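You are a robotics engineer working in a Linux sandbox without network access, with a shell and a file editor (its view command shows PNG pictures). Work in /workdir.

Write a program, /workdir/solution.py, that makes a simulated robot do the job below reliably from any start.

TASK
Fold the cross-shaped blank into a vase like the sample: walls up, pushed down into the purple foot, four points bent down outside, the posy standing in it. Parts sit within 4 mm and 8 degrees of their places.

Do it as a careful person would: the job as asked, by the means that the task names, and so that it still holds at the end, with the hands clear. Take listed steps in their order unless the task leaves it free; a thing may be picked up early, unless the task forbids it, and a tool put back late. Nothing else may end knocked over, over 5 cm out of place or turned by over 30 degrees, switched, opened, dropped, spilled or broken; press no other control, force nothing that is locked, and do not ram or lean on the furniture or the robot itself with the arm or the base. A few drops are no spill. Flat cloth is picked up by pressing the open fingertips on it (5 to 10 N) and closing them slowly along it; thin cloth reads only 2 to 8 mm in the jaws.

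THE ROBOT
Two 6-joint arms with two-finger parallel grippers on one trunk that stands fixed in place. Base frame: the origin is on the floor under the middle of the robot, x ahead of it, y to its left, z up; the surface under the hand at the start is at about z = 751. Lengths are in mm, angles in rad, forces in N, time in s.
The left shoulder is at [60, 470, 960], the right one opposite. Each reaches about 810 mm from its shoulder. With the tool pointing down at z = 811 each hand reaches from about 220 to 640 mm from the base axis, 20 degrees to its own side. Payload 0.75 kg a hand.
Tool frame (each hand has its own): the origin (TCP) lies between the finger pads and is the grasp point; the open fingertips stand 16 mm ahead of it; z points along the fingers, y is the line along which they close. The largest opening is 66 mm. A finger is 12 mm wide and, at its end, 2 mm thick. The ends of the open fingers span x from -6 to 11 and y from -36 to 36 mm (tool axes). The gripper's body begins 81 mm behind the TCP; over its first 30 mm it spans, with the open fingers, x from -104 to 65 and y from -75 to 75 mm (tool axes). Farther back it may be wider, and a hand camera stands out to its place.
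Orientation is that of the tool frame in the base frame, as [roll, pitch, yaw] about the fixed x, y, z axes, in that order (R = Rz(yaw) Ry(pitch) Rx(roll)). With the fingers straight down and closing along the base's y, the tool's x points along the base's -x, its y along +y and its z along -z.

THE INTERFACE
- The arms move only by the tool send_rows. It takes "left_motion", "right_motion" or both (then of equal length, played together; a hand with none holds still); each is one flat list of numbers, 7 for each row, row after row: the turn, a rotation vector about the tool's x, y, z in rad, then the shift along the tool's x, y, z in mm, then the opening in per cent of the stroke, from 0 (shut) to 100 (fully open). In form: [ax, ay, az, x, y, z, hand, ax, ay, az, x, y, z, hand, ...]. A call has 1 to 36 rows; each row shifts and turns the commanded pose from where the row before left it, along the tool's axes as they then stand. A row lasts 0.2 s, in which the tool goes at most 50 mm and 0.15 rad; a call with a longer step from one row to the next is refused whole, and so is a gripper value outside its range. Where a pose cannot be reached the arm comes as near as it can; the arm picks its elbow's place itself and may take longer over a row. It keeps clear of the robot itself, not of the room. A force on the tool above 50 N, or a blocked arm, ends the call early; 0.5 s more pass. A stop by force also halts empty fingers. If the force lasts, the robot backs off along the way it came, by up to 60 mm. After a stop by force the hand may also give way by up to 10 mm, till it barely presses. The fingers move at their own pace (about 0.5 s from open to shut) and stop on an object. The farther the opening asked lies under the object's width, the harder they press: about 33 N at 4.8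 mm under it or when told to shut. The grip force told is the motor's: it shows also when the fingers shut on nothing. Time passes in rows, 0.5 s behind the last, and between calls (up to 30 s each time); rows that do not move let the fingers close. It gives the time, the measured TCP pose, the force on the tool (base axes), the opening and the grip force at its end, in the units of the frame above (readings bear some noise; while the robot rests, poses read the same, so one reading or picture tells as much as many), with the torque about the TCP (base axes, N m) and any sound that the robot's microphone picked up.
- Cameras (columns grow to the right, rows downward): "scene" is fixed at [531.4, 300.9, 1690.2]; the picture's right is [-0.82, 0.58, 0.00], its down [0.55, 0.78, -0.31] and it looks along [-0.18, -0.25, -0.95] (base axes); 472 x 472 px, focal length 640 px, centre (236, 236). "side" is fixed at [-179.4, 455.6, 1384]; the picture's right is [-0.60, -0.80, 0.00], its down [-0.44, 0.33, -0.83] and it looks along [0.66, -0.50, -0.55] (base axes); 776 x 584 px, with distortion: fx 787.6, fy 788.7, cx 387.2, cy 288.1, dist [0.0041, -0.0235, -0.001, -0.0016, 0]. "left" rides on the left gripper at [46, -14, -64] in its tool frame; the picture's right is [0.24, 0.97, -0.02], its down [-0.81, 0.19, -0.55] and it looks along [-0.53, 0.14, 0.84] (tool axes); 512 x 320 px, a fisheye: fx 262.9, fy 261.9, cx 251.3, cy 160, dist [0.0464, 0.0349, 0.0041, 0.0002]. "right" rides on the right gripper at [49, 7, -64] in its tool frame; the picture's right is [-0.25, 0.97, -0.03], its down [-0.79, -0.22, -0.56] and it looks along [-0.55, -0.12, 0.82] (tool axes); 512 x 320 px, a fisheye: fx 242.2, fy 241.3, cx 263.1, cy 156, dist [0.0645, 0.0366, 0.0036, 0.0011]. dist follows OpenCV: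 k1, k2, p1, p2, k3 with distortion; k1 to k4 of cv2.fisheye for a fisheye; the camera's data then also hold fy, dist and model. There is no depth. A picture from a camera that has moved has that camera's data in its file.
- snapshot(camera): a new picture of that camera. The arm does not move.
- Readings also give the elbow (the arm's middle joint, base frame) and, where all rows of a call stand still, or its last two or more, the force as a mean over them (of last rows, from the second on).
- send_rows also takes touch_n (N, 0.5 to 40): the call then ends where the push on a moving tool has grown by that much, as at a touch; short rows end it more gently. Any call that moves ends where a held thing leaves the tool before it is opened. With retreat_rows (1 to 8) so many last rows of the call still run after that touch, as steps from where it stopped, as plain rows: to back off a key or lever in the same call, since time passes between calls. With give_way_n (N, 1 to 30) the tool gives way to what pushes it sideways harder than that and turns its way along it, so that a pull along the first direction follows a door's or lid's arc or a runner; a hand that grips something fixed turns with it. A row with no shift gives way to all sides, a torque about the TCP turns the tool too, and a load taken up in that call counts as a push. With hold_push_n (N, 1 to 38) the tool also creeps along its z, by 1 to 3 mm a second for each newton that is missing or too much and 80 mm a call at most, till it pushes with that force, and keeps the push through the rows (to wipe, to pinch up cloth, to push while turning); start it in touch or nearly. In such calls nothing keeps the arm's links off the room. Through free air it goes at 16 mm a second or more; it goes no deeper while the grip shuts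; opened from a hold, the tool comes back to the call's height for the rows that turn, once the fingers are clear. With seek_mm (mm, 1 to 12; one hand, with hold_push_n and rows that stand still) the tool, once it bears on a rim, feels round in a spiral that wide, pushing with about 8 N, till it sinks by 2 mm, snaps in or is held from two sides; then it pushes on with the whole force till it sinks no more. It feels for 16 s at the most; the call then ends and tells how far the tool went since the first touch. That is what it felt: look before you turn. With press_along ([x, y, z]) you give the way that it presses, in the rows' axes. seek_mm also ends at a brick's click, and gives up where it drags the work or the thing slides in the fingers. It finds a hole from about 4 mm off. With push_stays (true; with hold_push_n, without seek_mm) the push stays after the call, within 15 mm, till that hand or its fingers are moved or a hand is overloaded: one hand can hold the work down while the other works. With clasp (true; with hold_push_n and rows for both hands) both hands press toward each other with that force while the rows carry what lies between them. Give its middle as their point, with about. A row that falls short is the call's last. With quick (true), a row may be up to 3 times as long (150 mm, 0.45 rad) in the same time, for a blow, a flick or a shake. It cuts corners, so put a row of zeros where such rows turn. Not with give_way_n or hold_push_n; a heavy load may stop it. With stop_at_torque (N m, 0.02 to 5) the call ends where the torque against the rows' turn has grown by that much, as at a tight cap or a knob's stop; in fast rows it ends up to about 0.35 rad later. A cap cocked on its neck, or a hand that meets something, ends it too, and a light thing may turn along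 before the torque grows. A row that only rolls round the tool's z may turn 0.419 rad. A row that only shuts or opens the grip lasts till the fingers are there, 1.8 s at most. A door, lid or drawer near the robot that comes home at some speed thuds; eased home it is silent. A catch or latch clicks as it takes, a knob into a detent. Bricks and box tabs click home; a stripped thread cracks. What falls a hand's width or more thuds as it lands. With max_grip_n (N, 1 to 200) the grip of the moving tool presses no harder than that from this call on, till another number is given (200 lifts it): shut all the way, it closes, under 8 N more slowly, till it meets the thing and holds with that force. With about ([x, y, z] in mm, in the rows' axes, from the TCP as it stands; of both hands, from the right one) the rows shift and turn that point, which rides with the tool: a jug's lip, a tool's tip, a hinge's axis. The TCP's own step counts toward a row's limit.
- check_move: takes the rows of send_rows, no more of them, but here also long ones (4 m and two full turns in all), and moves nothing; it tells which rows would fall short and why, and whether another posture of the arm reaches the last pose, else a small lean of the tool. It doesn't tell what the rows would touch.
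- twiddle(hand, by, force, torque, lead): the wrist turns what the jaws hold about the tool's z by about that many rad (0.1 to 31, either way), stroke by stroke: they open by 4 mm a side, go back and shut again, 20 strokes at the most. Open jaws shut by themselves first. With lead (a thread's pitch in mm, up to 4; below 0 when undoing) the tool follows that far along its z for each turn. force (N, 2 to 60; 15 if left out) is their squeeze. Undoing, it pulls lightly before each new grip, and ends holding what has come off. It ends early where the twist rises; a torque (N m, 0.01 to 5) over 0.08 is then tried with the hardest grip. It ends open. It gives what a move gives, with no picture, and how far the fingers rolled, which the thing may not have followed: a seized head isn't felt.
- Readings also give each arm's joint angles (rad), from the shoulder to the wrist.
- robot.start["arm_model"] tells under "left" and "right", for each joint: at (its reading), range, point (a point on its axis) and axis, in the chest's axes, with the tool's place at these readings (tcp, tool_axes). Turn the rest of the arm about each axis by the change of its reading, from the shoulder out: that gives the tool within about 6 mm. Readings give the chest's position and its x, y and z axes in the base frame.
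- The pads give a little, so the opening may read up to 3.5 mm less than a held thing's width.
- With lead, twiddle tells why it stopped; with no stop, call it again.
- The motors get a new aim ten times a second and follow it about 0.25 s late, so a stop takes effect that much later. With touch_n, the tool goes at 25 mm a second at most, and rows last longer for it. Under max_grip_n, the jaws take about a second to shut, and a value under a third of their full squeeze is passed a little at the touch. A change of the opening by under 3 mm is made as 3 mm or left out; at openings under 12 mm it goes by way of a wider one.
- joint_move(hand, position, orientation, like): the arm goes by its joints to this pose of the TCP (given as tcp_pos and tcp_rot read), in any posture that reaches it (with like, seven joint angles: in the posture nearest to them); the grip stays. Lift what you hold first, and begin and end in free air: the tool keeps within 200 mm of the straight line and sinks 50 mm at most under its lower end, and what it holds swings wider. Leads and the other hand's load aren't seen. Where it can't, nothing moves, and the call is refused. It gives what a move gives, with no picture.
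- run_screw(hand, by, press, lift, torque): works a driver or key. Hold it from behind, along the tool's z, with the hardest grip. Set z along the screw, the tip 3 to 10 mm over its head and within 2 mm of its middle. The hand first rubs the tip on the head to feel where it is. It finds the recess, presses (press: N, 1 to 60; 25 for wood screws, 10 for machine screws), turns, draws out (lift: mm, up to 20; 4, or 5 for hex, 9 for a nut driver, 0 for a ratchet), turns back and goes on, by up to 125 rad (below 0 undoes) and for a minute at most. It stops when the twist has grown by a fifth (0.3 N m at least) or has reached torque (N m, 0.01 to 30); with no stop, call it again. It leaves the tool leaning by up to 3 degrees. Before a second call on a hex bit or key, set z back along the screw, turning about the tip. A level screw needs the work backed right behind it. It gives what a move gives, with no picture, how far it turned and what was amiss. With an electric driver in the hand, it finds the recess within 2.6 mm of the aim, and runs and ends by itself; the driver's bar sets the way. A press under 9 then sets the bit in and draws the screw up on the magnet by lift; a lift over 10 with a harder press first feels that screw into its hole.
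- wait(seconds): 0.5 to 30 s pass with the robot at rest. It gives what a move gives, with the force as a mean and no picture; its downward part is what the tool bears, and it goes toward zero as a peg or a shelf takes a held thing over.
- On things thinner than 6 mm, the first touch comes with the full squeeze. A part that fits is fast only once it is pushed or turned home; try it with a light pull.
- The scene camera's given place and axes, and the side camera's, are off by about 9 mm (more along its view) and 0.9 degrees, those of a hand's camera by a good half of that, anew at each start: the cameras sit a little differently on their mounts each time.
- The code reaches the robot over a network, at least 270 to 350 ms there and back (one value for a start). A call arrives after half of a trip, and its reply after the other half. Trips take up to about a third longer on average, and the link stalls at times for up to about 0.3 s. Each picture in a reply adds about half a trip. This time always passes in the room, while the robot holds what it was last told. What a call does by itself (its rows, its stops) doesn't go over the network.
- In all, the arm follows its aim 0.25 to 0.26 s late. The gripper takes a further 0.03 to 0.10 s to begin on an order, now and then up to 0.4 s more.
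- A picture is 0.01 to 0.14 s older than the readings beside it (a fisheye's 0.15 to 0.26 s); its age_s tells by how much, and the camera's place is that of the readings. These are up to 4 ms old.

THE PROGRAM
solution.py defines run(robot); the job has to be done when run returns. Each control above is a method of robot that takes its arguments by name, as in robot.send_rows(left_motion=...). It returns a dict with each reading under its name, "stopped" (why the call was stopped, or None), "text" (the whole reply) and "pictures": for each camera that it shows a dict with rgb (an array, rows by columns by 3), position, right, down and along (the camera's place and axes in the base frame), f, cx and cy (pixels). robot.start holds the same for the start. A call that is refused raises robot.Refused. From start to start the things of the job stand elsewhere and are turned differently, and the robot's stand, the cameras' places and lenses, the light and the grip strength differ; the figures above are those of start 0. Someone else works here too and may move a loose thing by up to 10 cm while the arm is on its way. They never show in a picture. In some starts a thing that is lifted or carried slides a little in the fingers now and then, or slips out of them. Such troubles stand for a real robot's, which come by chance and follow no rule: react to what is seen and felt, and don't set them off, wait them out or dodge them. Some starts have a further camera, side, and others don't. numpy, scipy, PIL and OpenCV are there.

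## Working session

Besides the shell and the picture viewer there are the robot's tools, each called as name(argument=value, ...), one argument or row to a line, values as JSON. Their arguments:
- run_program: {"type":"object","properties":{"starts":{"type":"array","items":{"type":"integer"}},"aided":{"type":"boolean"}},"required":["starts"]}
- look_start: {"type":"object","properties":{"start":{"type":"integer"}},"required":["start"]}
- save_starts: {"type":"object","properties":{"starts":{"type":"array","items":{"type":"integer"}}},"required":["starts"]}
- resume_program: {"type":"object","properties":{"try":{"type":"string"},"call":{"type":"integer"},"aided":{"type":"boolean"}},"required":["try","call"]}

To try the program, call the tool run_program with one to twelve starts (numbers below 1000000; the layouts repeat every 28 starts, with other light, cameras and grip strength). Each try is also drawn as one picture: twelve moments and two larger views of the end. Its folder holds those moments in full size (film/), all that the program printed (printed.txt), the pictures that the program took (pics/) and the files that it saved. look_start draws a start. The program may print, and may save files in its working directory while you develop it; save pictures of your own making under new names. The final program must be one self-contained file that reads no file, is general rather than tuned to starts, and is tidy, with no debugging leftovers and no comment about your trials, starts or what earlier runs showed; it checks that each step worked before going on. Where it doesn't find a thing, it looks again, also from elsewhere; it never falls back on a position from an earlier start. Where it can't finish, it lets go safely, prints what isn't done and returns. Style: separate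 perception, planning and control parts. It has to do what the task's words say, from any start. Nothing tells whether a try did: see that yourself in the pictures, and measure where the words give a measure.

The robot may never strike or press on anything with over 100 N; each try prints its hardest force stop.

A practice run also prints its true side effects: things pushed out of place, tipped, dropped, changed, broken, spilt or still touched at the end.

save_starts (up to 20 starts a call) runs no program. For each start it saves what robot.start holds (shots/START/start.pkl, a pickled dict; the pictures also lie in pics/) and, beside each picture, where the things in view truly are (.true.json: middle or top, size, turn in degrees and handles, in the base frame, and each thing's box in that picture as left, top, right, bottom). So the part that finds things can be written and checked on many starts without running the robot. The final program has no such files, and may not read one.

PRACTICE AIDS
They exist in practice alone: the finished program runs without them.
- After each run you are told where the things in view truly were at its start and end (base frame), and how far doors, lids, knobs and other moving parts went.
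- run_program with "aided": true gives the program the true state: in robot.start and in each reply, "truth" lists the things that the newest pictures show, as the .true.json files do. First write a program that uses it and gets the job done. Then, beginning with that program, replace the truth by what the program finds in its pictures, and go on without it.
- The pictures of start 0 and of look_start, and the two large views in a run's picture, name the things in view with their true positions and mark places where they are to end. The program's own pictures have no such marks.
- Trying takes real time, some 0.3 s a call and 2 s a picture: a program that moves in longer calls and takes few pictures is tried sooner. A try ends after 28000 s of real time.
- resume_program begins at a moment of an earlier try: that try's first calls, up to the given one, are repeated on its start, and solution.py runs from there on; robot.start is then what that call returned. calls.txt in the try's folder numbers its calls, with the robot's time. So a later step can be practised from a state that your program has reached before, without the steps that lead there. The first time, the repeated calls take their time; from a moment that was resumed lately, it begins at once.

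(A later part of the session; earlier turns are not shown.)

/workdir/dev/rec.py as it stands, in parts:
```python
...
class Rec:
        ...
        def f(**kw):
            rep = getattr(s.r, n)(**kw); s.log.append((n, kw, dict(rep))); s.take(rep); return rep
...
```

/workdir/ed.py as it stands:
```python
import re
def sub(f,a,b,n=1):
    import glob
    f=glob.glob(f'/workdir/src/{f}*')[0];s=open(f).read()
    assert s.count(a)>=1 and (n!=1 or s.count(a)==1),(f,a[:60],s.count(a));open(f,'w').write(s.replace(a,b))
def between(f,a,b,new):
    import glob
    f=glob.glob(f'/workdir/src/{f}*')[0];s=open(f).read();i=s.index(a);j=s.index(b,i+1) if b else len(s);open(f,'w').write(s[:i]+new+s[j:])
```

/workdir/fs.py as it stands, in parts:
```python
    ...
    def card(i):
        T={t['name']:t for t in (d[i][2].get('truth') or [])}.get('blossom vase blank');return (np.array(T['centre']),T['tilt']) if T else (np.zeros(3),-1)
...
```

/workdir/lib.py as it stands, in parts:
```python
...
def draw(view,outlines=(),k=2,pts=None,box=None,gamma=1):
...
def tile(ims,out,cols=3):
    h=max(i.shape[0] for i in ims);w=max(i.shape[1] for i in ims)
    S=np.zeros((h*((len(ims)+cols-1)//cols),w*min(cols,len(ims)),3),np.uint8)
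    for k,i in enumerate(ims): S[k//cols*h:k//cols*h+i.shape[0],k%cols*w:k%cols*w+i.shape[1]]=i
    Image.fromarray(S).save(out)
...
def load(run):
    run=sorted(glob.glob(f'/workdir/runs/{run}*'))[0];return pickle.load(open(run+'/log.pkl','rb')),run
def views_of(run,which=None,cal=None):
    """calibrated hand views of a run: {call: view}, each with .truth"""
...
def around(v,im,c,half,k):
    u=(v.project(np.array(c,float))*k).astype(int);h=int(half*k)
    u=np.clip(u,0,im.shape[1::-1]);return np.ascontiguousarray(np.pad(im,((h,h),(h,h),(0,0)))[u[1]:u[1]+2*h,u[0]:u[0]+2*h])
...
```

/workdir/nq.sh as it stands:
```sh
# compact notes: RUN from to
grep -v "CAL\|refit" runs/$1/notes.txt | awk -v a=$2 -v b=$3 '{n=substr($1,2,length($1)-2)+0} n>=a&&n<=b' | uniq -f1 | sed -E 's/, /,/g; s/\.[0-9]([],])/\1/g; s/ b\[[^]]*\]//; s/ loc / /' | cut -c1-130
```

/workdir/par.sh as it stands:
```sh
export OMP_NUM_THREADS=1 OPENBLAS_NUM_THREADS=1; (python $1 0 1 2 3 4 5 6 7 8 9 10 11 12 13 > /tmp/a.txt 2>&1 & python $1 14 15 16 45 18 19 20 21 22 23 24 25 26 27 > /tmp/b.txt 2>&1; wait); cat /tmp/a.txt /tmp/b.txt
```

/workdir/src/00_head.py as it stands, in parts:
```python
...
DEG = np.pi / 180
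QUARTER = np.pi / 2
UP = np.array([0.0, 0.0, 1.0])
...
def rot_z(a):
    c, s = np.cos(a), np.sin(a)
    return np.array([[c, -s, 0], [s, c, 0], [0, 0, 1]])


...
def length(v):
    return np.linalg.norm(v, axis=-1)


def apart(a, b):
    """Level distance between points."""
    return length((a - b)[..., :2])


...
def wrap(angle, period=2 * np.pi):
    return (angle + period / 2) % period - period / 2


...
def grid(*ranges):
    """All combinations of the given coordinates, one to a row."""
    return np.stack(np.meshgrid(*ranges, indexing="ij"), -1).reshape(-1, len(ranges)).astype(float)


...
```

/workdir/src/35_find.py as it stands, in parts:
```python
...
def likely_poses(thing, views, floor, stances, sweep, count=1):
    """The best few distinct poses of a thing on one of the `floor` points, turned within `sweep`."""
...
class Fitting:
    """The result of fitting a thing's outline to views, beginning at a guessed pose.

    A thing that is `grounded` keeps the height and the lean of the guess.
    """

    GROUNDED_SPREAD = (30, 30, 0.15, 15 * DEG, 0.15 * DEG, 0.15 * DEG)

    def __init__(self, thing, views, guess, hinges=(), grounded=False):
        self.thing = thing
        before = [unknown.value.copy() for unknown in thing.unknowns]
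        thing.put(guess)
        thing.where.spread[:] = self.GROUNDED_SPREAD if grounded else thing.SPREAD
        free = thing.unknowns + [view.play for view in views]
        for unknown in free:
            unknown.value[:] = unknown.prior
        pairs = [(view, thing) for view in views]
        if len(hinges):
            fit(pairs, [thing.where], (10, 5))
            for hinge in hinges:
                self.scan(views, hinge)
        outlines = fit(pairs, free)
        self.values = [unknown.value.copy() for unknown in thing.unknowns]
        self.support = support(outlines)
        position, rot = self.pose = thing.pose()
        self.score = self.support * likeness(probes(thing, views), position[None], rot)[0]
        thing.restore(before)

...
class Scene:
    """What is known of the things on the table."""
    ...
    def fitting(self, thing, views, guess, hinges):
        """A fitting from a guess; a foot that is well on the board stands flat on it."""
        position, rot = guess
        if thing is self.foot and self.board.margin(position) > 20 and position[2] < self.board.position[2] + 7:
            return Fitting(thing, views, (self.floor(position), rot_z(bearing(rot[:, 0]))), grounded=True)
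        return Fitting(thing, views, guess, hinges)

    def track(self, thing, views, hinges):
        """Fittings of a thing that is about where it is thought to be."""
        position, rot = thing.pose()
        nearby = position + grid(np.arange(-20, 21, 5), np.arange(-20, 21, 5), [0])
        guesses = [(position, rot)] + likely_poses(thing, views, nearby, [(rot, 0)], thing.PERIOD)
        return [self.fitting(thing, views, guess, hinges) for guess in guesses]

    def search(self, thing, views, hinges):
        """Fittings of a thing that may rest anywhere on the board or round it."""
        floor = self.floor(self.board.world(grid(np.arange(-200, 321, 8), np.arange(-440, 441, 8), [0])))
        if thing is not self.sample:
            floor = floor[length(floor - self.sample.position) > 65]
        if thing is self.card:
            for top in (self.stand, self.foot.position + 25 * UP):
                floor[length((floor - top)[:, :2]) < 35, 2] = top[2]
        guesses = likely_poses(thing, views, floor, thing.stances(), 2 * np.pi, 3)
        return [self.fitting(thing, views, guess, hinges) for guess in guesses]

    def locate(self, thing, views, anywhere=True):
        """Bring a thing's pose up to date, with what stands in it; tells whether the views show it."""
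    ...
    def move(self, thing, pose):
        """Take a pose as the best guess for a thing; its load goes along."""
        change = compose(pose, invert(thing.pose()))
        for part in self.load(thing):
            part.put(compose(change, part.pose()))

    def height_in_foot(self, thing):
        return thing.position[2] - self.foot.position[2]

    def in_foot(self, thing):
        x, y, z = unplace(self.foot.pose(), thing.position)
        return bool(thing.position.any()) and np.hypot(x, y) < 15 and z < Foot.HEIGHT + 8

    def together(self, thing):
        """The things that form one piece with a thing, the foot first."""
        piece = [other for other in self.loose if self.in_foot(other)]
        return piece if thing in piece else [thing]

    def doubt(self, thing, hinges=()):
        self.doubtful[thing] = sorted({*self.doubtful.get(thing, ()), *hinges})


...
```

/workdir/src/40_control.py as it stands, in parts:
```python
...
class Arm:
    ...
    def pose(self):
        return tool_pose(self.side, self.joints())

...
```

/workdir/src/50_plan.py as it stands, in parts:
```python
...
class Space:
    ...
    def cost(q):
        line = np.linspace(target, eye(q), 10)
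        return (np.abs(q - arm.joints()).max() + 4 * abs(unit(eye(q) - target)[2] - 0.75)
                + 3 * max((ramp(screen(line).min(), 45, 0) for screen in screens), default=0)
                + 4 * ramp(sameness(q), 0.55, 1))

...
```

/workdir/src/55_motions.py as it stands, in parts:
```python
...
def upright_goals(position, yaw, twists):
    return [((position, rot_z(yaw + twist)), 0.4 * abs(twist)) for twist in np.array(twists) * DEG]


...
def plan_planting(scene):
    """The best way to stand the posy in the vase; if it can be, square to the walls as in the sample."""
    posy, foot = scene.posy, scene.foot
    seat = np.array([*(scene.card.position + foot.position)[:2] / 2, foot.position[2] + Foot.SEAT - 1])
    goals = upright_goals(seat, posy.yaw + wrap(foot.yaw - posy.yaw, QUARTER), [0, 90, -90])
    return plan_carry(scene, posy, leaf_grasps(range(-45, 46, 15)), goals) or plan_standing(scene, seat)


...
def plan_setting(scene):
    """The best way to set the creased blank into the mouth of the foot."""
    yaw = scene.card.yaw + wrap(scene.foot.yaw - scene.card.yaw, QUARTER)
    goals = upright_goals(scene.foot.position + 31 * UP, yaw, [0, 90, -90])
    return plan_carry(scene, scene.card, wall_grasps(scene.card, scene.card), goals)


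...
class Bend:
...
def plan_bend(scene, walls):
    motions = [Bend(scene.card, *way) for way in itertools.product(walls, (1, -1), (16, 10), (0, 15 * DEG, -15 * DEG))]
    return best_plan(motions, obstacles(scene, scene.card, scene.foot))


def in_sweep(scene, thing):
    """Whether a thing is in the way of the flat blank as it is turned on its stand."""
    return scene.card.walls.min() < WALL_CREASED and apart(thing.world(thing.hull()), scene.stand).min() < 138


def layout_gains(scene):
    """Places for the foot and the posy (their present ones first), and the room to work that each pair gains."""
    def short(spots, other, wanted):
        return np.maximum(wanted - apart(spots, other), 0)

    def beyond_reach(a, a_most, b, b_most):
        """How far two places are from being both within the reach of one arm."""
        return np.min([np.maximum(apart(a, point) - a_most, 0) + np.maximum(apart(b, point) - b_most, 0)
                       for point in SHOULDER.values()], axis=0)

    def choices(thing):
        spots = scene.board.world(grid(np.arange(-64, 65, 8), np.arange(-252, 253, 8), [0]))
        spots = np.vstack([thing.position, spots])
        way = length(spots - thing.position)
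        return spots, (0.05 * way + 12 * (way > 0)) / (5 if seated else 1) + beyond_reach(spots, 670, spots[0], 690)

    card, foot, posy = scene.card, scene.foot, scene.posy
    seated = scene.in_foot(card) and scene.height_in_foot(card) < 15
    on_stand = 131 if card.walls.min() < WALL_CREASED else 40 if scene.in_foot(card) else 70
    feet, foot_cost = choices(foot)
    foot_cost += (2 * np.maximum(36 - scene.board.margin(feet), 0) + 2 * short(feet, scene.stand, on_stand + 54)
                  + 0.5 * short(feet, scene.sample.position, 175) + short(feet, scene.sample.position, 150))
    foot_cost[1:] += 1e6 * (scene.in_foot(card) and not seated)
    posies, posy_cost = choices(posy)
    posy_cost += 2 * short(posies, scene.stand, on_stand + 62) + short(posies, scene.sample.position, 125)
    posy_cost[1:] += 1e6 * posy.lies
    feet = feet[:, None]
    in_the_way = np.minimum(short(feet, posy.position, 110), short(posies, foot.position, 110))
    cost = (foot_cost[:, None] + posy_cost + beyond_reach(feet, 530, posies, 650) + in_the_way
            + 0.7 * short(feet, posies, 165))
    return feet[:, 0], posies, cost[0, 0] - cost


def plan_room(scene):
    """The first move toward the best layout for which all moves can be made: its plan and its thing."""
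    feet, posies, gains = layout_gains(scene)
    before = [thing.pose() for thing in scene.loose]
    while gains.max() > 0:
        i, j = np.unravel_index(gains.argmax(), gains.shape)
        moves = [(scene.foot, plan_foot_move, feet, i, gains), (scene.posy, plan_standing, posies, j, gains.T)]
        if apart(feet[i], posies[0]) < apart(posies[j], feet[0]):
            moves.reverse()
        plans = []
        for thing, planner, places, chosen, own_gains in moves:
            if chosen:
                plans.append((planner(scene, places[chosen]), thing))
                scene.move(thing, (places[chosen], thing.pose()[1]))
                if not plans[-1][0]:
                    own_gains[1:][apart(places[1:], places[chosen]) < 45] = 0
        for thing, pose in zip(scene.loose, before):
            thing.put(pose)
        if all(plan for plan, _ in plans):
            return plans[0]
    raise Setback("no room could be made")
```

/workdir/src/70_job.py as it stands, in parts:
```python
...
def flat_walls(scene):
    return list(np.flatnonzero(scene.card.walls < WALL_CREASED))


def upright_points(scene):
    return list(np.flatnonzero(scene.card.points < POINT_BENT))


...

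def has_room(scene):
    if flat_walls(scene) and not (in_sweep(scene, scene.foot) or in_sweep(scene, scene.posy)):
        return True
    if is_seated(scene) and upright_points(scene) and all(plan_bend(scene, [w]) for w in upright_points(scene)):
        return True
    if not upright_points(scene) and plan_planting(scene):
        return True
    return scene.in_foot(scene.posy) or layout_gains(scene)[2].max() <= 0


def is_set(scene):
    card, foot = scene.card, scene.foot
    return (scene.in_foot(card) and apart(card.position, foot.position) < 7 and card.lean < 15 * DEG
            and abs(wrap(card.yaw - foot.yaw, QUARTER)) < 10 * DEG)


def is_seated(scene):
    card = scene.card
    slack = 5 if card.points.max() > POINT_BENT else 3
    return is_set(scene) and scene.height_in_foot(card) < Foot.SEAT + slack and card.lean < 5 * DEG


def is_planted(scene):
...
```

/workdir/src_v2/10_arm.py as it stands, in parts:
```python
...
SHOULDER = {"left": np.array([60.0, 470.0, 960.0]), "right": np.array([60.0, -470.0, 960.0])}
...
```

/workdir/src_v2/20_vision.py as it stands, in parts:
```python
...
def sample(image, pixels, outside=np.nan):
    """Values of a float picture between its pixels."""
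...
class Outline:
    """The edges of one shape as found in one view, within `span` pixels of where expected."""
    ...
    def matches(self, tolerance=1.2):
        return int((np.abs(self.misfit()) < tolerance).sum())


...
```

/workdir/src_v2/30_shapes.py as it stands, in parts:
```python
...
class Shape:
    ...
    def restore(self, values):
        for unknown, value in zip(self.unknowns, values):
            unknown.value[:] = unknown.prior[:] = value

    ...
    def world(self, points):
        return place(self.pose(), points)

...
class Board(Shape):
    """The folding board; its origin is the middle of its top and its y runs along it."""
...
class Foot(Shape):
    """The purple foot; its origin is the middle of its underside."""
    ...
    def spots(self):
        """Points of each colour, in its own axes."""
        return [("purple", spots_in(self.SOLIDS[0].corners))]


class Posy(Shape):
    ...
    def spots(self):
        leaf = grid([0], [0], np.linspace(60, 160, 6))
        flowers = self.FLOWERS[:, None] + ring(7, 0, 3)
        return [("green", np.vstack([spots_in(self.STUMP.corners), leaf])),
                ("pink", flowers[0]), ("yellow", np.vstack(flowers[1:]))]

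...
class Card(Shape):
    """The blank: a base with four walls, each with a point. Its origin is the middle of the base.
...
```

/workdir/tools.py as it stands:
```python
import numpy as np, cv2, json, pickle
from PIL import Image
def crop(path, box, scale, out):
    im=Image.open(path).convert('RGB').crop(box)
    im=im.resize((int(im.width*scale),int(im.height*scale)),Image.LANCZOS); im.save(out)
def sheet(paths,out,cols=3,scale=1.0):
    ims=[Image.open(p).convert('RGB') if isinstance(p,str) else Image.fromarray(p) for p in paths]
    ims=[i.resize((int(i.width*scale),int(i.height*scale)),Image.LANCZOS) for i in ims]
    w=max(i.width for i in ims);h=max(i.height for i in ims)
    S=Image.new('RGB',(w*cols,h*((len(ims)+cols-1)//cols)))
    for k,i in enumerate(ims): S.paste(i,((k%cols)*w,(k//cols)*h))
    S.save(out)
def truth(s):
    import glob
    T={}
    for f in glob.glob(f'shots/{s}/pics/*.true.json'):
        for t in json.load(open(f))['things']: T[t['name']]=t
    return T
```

```bash
cd /workdir && n=$(grep SETBACK runs/034_start139/notes.txt | head -1 | tr -dc 0-9); bash nq.sh 034_start139 $((n-30)) $((n+12)); grep -h "LOST" runs/032_start3[28]/notes.txt | cut -c1-100
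```

```text
[188] sunk [-2,-0,1]
[192] shut 0.0 19.2
[202] #14 0.97 foot [329,-56,762] y-175 t0.8 ERR [3,5,1] y1 T0
[202] #15 0.75 blank [322,-50,770] y-86 t4.5 ERR [-2,10,4] y-0 T1 B[86,88,91,90,21,4,19,22]
[206] AT right Carry [57,28,80,4,72,142]
[209] shut 0.2 24.0
[213] #16 0.67 blank [331,-62,800] y-85 t1.1 ERR [4,8,-3] y2 T9 B[86,94,90,82,21,4,19,10]
[213] MOVED foot [329,-56,762] y-175 t0.8 ERR [1,13,-30] y1 T0
[213] #17 0.71 foot [330,-65,791] y-173 t1.5 ERR [3,4,-1] y3 T0
[213] SETBACK something was moved
[220] MOVED foot [330,-65,791] y-173 t1.5 ERR [10,-2,30] y4 T0
[220] #18 1.00 foot [324,-58,762] y-175 t1.2 ERR [4,4,0] y2 T0
[318] #31 LOST 0.00 foot [431.6, -152.6, 754.2] y-150 t1.1 ERR [1.7, 4.1, -1.3] y1 T0
[339] #34 LOST 0.40 posy [428.5, -155.1, 845.6] y29 t0.7 ERR [-0.4, 4.6, -1.3] y-0 T0
```

```bash
cd /workdir && cat > cb.py <<'E'
from lib import *
# refit the card in the foot in recorded aided runs
for run in sys.argv[1:]:
    d,p=load(run);F=[f for f in pickle.load(open(p+'/fits.pkl','rb')) if f[1]=='blank' and len(f[2])<6 and f[0]['blank'][0][2]<f[0]['board'][0][2]+12];V=views_of(run,{c for f in F for c in f[2]});E=[]
    for st,name,calls,a,k in F[:3]:
        S=Scene(Board(),Card());S.stand=st['stand']
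        for t in (S.board,S.card,S.foot,S.posy,S.sample): t.restore(st[t.NAME])
        vs=[V[c] for c in calls];T=vs[-1].truth['blossom vase blank'];b=S.card.bends.value/DEG
        if abs(b[0]-88)<1e-6: S.doubt(S.card,range(8))
        for w in np.flatnonzero(abs(b[4:]-107)<1e-6): S.doubt(S.card,[4+w,4+(w+2)%4])
        ok=S.locate(S.card,vs,*a,**k);e=S.card.position-S.foot.position
        E.append(f"{length(e[:2]):.1f},{e[2]:.1f},t{S.card.lean/DEG:.1f}")
    print(run,*E,flush=True)
E
A="034_start58 034_start76 034_start139 034_start167 032_start38 032_start32";B="032_start40 032_start111 028_start3 028_start44 031_start43 031_start51"
export OMP_NUM_THREADS=1 OPENBLAS_NUM_THREADS=1
(python cb.py $A >/tmp/a & python cb.py $B >/tmp/b; wait; cat /tmp/a /tmp/b > /tmp/old); python - <<'E'
from ed import *
sub('35','''    """The result of fitting a thing's outline to views, beginning at a guessed pose.

    A thing that is `grounded` keeps the height and the lean of the guess.
    """

    GROUNDED_SPREAD = (30, 30, 0.15, 15 * DEG, 0.15 * DEG, 0.15 * DEG)

    def __init__(self, thing, views, guess, hinges=(), grounded=False):''','''    """The result of fitting a thing's outline to views, within some spread of a guessed pose."""

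    GROUNDED = (30, 30, 0.15, 15 * DEG, 0.15 * DEG, 0.15 * DEG)
    SEATED = (0.3, 0.3, 2, 0.5 * DEG, 0.5 * DEG, 0.5 * DEG)

    def __init__(self, thing, views, guess, hinges=(), spread=None):''')
sub('35','self.GROUNDED_SPREAD if grounded else thing.SPREAD','spread or thing.SPREAD')
sub('35','grounded=True)','spread=Fitting.GROUNDED)')
sub('35','''[(rot, 0)], thing.PERIOD)
        return [self.fitting(thing, views, guess, hinges) for guess in guesses]
''','''[(rot, 0)], thing.PERIOD)
        fittings = [self.fitting(thing, views, guess, hinges) for guess in guesses]
        if thing is self.card and self.deep_in_foot(thing):
            seat = self.foot.world(Foot.SEAT * UP), rot_z(self.square_to_foot(thing))
            fittings.append(Fitting(thing, views, seat, hinges, Fitting.SEATED))
        return fittings
''')
sub('35','''    def together(self, thing):''','''    def deep_in_foot(self, thing):
        return self.in_foot(thing) and self.height_in_foot(thing) < Foot.SEAT + 9

    def square_to_foot(self, thing):
        """The yaw nearest to a thing's own at which it is square to the foot."""
        return thing.yaw + wrap(self.foot.yaw - thing.yaw, QUARTER)

    def together(self, thing):''')
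sub('55','posy.yaw + wrap(foot.yaw - posy.yaw, QUARTER)','scene.square_to_foot(posy)')
sub('55','''    yaw = scene.card.yaw + wrap(scene.foot.yaw - scene.card.yaw, QUARTER)
    goals = upright_goals(scene.foot.position + 31 * UP, yaw, [0, 90, -90])''','''    goals = upright_goals(scene.foot.position + 31 * UP, scene.square_to_foot(scene.card), [0, 90, -90])''')
sub('55','seated = scene.in_foot(card) and scene.height_in_foot(card) < 15','seated = scene.deep_in_foot(card)')
sub('70','''    card, foot = scene.card, scene.foot
    return (scene.in_foot(card) and apart(card.position, foot.position) < 7 and card.lean < 15 * DEG
            and abs(wrap(card.yaw - foot.yaw, QUARTER)) < 10 * DEG)
''','''    card = scene.card
    square = card.lean < 15 * DEG and abs(card.yaw - scene.square_to_foot(card)) < 10 * DEG
    centred = scene.in_foot(card) and apart(card.position, scene.foot.position) < 7
    return scene.deep_in_foot(card) or square and centred
''')
E
(python cb.py $A >/tmp/a & python cb.py $B >/tmp/b; wait; cat /tmp/a /tmp/b | cut -d' ' -f2- | paste -d'|' /tmp/old -)
```

```text
034_start58 0.3,4.3,t2.6 1.2,3.5,t0.8 2.2,5.4,t1.4|0.3,4.3,t2.6 1.2,3.5,t0.8 2.2,5.4,t1.4
034_start76 1.1,5.2,t1.9 1.8,3.4,t1.2 1.1,4.0,t0.4|1.1,5.2,t1.9 1.8,3.4,t1.2 1.1,4.0,t0.4
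034_start139 7.7,7.3,t3.8 1.1,5.8,t0.4 1.5,3.8,t0.5|7.7,7.3,t3.8 1.1,5.8,t0.4 1.5,3.8,t0.5
034_start167 1.4,3.6,t1.6 2.3,4.5,t1.8 2.6,3.5,t1.6|1.4,3.6,t1.6 2.3,4.5,t1.8 2.6,3.5,t1.6
032_start38 1.6,6.3,t2.7 2.5,4.1,t0.8 2.1,4.7,t0.7|1.6,6.3,t2.7 0.6,4.0,t0.7 0.5,4.5,t0.2
032_start32 1.3,4.0,t1.7 1.7,4.7,t2.0 1.7,3.5,t2.1|0.3,4.0,t1.3 1.7,4.7,t2.0 1.7,3.5,t2.1
032_start40 2.0,2.8,t1.0 0.2,3.1,t0.4 3.0,3.3,t1.1|0.2,3.0,t0.3 0.2,3.1,t0.4 3.0,3.3,t1.1
032_start111 1.1,3.5,t1.2 2.0,3.8,t1.1 0.3,4.7,t0.9|0.1,3.4,t0.8 2.0,3.8,t1.1 0.3,4.7,t0.9
028_start3 0.5,3.8,t0.4 1.5,4.6,t0.9 1.1,4.8,t0.9|0.1,3.6,t0.2 1.5,4.6,t0.9 0.1,4.6,t0.2
028_start44 1.7,4.7,t0.9 0.8,6.3,t1.1 0.8,4.4,t1.0|0.4,4.8,t0.8 0.1,6.2,t0.4 0.1,4.3,t0.6Traceback (most recent call last):
  File "/workdir/cb.py", line 8, in <module>
    vs=[V[c] for c in calls];T=vs[-1].truth['blossom vase blank'];b=S.card.bends.value/DEG
                               ~~~~~~~~~~~~^^^^^^^^^^^^^^^^^^^^^^
KeyError: 'blossom vase blank'
Traceback (most recent call last):
  File "/workdir/cb.py", line 8, in <module>
    vs=[V[c] for c in calls];T=vs[-1].truth['blossom vase blank'];b=S.card.bends.value/DEG
                               ~~~~~~~~~~~~^^^^^^^^^^^^^^^^^^^^^^
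KeyError: 'blossom vase blank'
```

```bash
cd /workdir && sed -i "s/T=vs\[-1\].truth\['blossom vase blank'\];//" cb.py && cat > t.py <<'E'
from lib import *
run='034_start139';d,p=load(run);st,name,calls,a,k=pickle.load(open(p+'/fits.pkl','rb'))[15];vs=list(views_of(run,calls).values())
S=Scene(Board(),Card());S.stand=st['stand']
for t in (S.board,S.card,S.foot,S.posy,S.sample): t.restore(st[t.NAME])
Fs=S.track(S.card,vs,range(8));print([(round(f.support,2),round(float(f.score),2)) for f in Fs]);ims=[]
for f in (max(Fs,key=lambda f:f.score),Fs[-1]):
    S.card.restore(f.values);O=[Outline(v,S.card,3) for v in vs];print(f.values[1]/DEG,[(o.matches(),len(o.expected)) for o in O])
    for v in vs:
        sc=v.lens.focal[0]/length(v.pose()[0]-S.card.position-60*UP);k=1.8/sc
        ims.append(around(v,draw(v,O,k),S.card.position+60*UP,80*sc,k))
tile(ims,'v/a.png',4)
E
python t.py
```

```text
[(0.7, 0.6), (0.66, 0.56), (0.67, 0.57)]
[84.45 89.09 89.02 89.13 15.92  7.39 13.74 19.31] [(38, 72), (56, 99), (69, 120), (66, 76)]
[85.63 87.06 86.21 89.05 20.63  2.7  -3.55 19.46] [(55, 76), (54, 100), (70, 119), (64, 78)]
```

View /workdir/v/a.png

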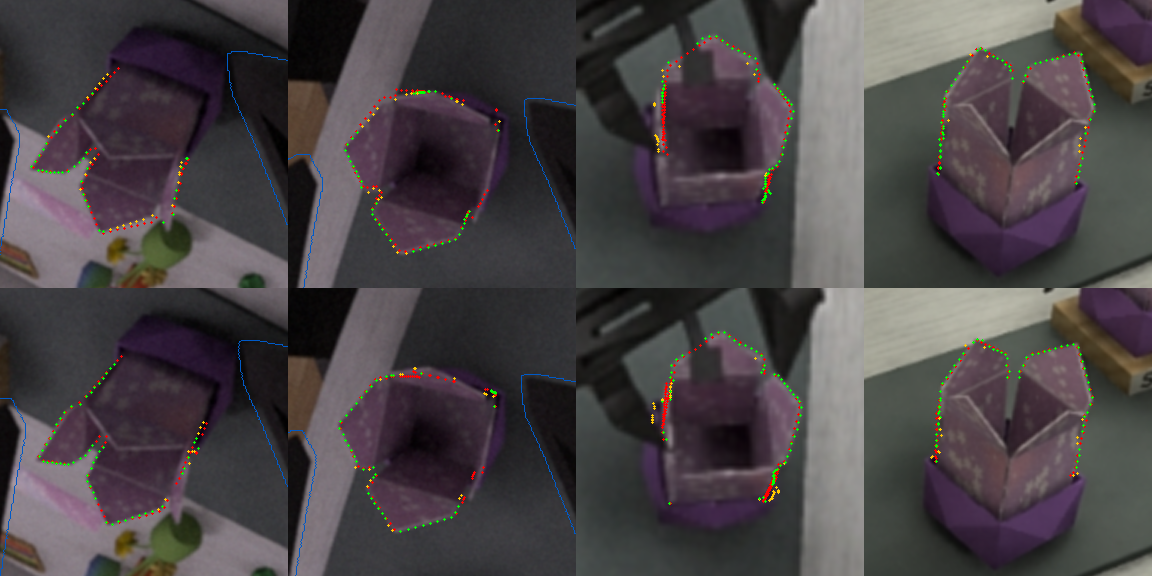

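```bash
cd /workdir && python - <<'E'
from ed import *
between('35','    def track(self','    def search(self','''    def track(self, thing, views, hinges):
        """Fittings of a thing that is about where it is thought to be; deep in the foot, the blank is centred."""
        position, rot = thing.pose()
        if thing is self.card and self.deep_in_foot(thing):
            centred = self.foot.world(self.height_in_foot(thing) * UP), rot_z(self.square_to_foot(thing))
            return [Fitting(thing, views, centred, hinges, Fitting.CENTRED)]
        nearby = position + grid(np.arange(-20, 21, 5), np.arange(-20, 21, 5), [0])
        guesses = [(position, rot)] + likely_poses(thing, views, nearby, [(rot, 0)], thing.PERIOD)
        return [self.fitting(thing, views, guess, hinges) for guess in guesses]

''')
sub('35','SEATED = (0.3, 0.3, 2, 0.5 * DEG, 0.5 * DEG, 0.5 * DEG)','CENTRED = (0.25, 0.25, 5, 0.5 * DEG, 1 * DEG, 1 * DEG)')
E
A="034_start58 034_start76 034_start139 034_start167 032_start38 032_start32";B="032_start40 032_start111 028_start3 028_start44 031_start43 031_start51"
export OMP_NUM_THREADS=1 OPENBLAS_NUM_THREADS=1
(python cb.py $A >/tmp/a & python cb.py $B >/tmp/b; wait; cat /tmp/a /tmp/b); timeout 400 bash par.sh sim.py | grep "^2:\|!!\|\*\|^27\|^16\|^21"
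```

```text
034_start58 0.1,4.4,t2.5 0.1,3.4,t0.3 0.2,5.2,t0.2
034_start76 0.1,4.8,t1.8 0.2,3.5,t0.5 0.2,4.3,t0.1
034_start139 0.3,4.1,t1.2 0.2,6.1,t1.0 0.3,3.7,t0.3
034_start167 0.1,3.4,t1.2 0.2,4.2,t0.8 0.3,3.6,t0.5
032_start38 0.2,5.8,t2.2 0.5,4.0,t0.7 0.4,4.6,t0.3
032_start32 0.3,4.0,t1.5 0.2,4.5,t1.3 0.1,3.5,t1.1
032_start40 0.1,2.8,t0.2 0.1,3.2,t0.1 0.2,3.4,t0.5
032_start111 0.1,3.3,t1.0 0.1,3.9,t0.4 0.1,5.0,t0.9
028_start3 0.1,3.6,t0.3 0.2,4.2,t0.3 0.1,4.6,t0.3
028_start44 0.3,4.8,t1.0 0.1,6.6,t0.7 0.1,4.4,t0.7
031_start43 0.2,3.8,t0.1 0.2,3.6,t0.2 0.1,3.9,t0.5
031_start51 0.2,4.9,t1.2 0.4,3.8,t0.8 0.3,3.9,t0.2
2: Lsm Ls Ls Ls p244r f70r b307l [176,150,551]r f16r p24r r* r* r* BEND!! p168r  12s
9: L L L L f197r b127l [152,311,501]l l l l l* p152r  8s
16: p169r f29r Lm Lm Lm Lm b188l [165,217,433]r r r r r p165r  9s
21: f136r p190l L L L L b188l [155,246,482]r r r r r p155r  8s
27: L L L L b228l [178,195,480]r r r r r p68r p24l p111r  38s
```

```bash
cd /workdir && python - <<'E'
from ed import *
sub('55','''        way = length(spots - thing.position)
        return spots, (0.05 * way + 12 * (way > 0)) / (5 if seated else 1) + beyond_reach(spots, 670, spots[0], 690)
''','''        way = length(spots - thing.position)
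        relay = np.minimum(beyond_reach(spots, 660, spots[0], 670), 12)
        return spots, (0.05 * way + 12 * (way > 0) + relay) / (5 if seated else 1)
''')
sub('55','''            + 0.7 * short(feet, posies, 165))
    return feet[:, 0], posies, cost[0, 0] - cost
''','''            + 0.7 * short(feet, posies, 165))
    # With the blank seated, room is only sought where the present layout has failed.
    cost += 40 * seated * ((apart(feet, foot.position) < 30) & (apart(posies, posy.position) < 30))
    return feet[:, 0], posies, cost[0, 0] - cost


def plan_relay(scene, thing, planner, places, goal):
    """The first of two moves that pass a thing from one arm to the other on its way to a goal, or None."""
    start = thing.pose()
    others = [scene.stand] + [other.position for other in (scene.foot, scene.posy, scene.sample) if other is not thing]
    stops = [spot for spot in places[1:] if apart(others, spot).min() > 125 and apart(spot, thing.position) > 30]
    for stop in sorted(stops, key=lambda spot: apart(list(SHOULDER.values()), spot).max())[:15:5]:
        if first := planner(scene, stop):
            scene.move(thing, first.motion.path[-1])
            second = planner(scene, goal)
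            scene.move(thing, start)
            if second:
                return first
    return None
''')
sub('55','''                plans.append((planner(scene, places[chosen]), thing))
                scene.move(thing, (places[chosen], thing.pose()[1]))
                if not plans[-1][0]:
                    own_gains[1:][apart(places[1:], places[chosen]) < 45] = 0
''','''                goal = places[chosen]
                plans.append((planner(scene, goal) or plan_relay(scene, thing, planner, places, goal), thing))
                scene.move(thing, (goal, thing.pose()[1]))
                if not plans[-1][0]:
                    own_gains[1:][apart(places[1:], goal) < 45] = 0
''')
sub('55','''    cost = (foot_cost[:, None] + posy_cost + beyond_reach(feet, 530, posies, 650) + in_the_way''','''    cost = (foot_cost[:, None] + posy_cost + 2 * beyond_reach(feet, 530, posies, 650) + in_the_way''')
sub('55','''0.5 * short(feet, scene.sample.position, 175) + short(feet, scene.sample.position, 150))''','''0.7 * short(feet, scene.sample.position, 175) + 2 * short(feet, scene.sample.position, 155))''')
between('70','def has_room','def is_set','''def has_room(scene):
    if flat_walls(scene) and not (in_sweep(scene, scene.foot) or in_sweep(scene, scene.posy)):
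        return True
    if not scene.deep_in_foot(scene.card):
        return layout_gains(scene)[2].max() <= 0
    if upright_points(scene):
        return all(plan_bend(scene, [wall]) for wall in upright_points(scene))
    return scene.in_foot(scene.posy) or scene.posy.lies or bool(plan_planting(scene))


''')
E
timeout 560 bash par.sh sim.py | cut -c1-100
```

```text
0: p134r f40r L L L L b215l [165,193,526]r r r r r p165r  8s
1: L L L L f199r b125l [165,288,506]l l l l l p165r  9s
2: Lsm Ls Ls Ls f54r f280l p172r b120l [296,510,445]l l l l l p296l  10s
3: p72r f31r L L L L b189l [165,217,527]r r r r r p165r  8s
4: L L L L p49r f35r b197l [165,209,526]r r r r r p165r  8s
5: p31r f76r L L L L b196l [165,201,529]r r r r r p165r  9s
6: L L L L f78r f24l b135l [169,304,487]l l l l l p169r  12s
7: Ls Ls Ls L p17r b223l [182,183,487]r r r r r p182r  7s
8: L L L L f135r p36r b128l [171,283,526]l l l l l p171r  8s
9: L L L L f197r b127l [152,311,501]l l l l l* p152r  8s
10: Lsm Lm Lm Ls f64r b134l [166,281,525]r r r r r p166r  8s
11: p239r Ls Ls Ls L b195l [163,232,447]r r r r r p163r  8s
12: L L L L f110r b154l [166,246,530]r r r r r p166r  8s
13: L L L L f179r b144l [169,283,527]l r r r r p169r  8s
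14: L L L L p65r f37r b220l [165,177,527]r r r r r p165r  9s
15: L L L L p57r f44r b190l [165,207,528]r r r r r p165r  8s
16: p169r f29r Lm Lm Lm Lm b188l [165,217,433]r r r r r p165r  9s
45: L L L L f167r b167l [168,250,528]r r r r r p168r  7s
18: p24r f62r L L L L b189l [166,209,528]r r r r r p166r  8s
19: L L L L p84r f123r b189l [165,222,525]r r r r r p165r  7s
20: f62l L L L L b189l [160,217,504]l l l l l p160l  7s
21: p150l p232r L L L L f49r b214l [166,186,527]r r r r r p166r  7s
22: L L L L f71r b248l [166,198,531]r r r r r p166r  8s
23: L L L L f95r p8r b127l [172,274,527]l l l l l p172l  8s
24: p52r f13r Ls L L L b187l [167,219,509]r r r r r p167r  8s
25: L L L L f111r b170l [154,267,531]r p35r r r r r p176r  8s
26: L L L L f105r p32r b130l [170,271,529]l l l l l p170r  9s
27: L L L L b228l [178,195,480]r r r r r p68r p24l p111r  38s
```

```bash
cd /workdir && ls && wc -l src/*.py && cat build.py && awk 'length>120' src/*.py | head
```

```text
b1.py
b2.py
build.py
caltest.py
cb.py
dev
ed.py
fb.py
fitb.py
fs.py
geo.py
jumps.py
k1.py
k2.py
last.py
lib.py
m1.py
m2.py
mkres.py
nn.sh
notes.sh
nq.sh
par.sh
pics
pk.py
runs
s2.py
s3.py
s4.py
s5.py
s6.py
s7.py
shots
sim.py
solution.py
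src
src_old
src_v1
src_v2
st.py
st2.py
start0
t.py
t2.py
t3.py
t4.py
t5.py
t6.py
tools.py
tr.py
v
w1.py
   161 src/00_head.py
   115 src/10_arm.py
   267 src/20_vision.py
   295 src/30_shapes.py
   281 src/35_find.py
   201 src/40_control.py
   220 src/50_plan.py
   378 src/55_motions.py
   198 src/60_skills.py
   191 src/70_job.py
  2307 total
import sys,glob
parts=sorted(glob.glob('/workdir/src/*.py'))+(['/workdir/dev/rec.py']+sys.argv[1:] if sys.argv[1:] else [])
open('/workdir/solution.py','w').write(''.join(open(f).read() for f in parts).rstrip()+'\n')
compile(open('/workdir/solution.py').read(),'solution.py','exec')
```

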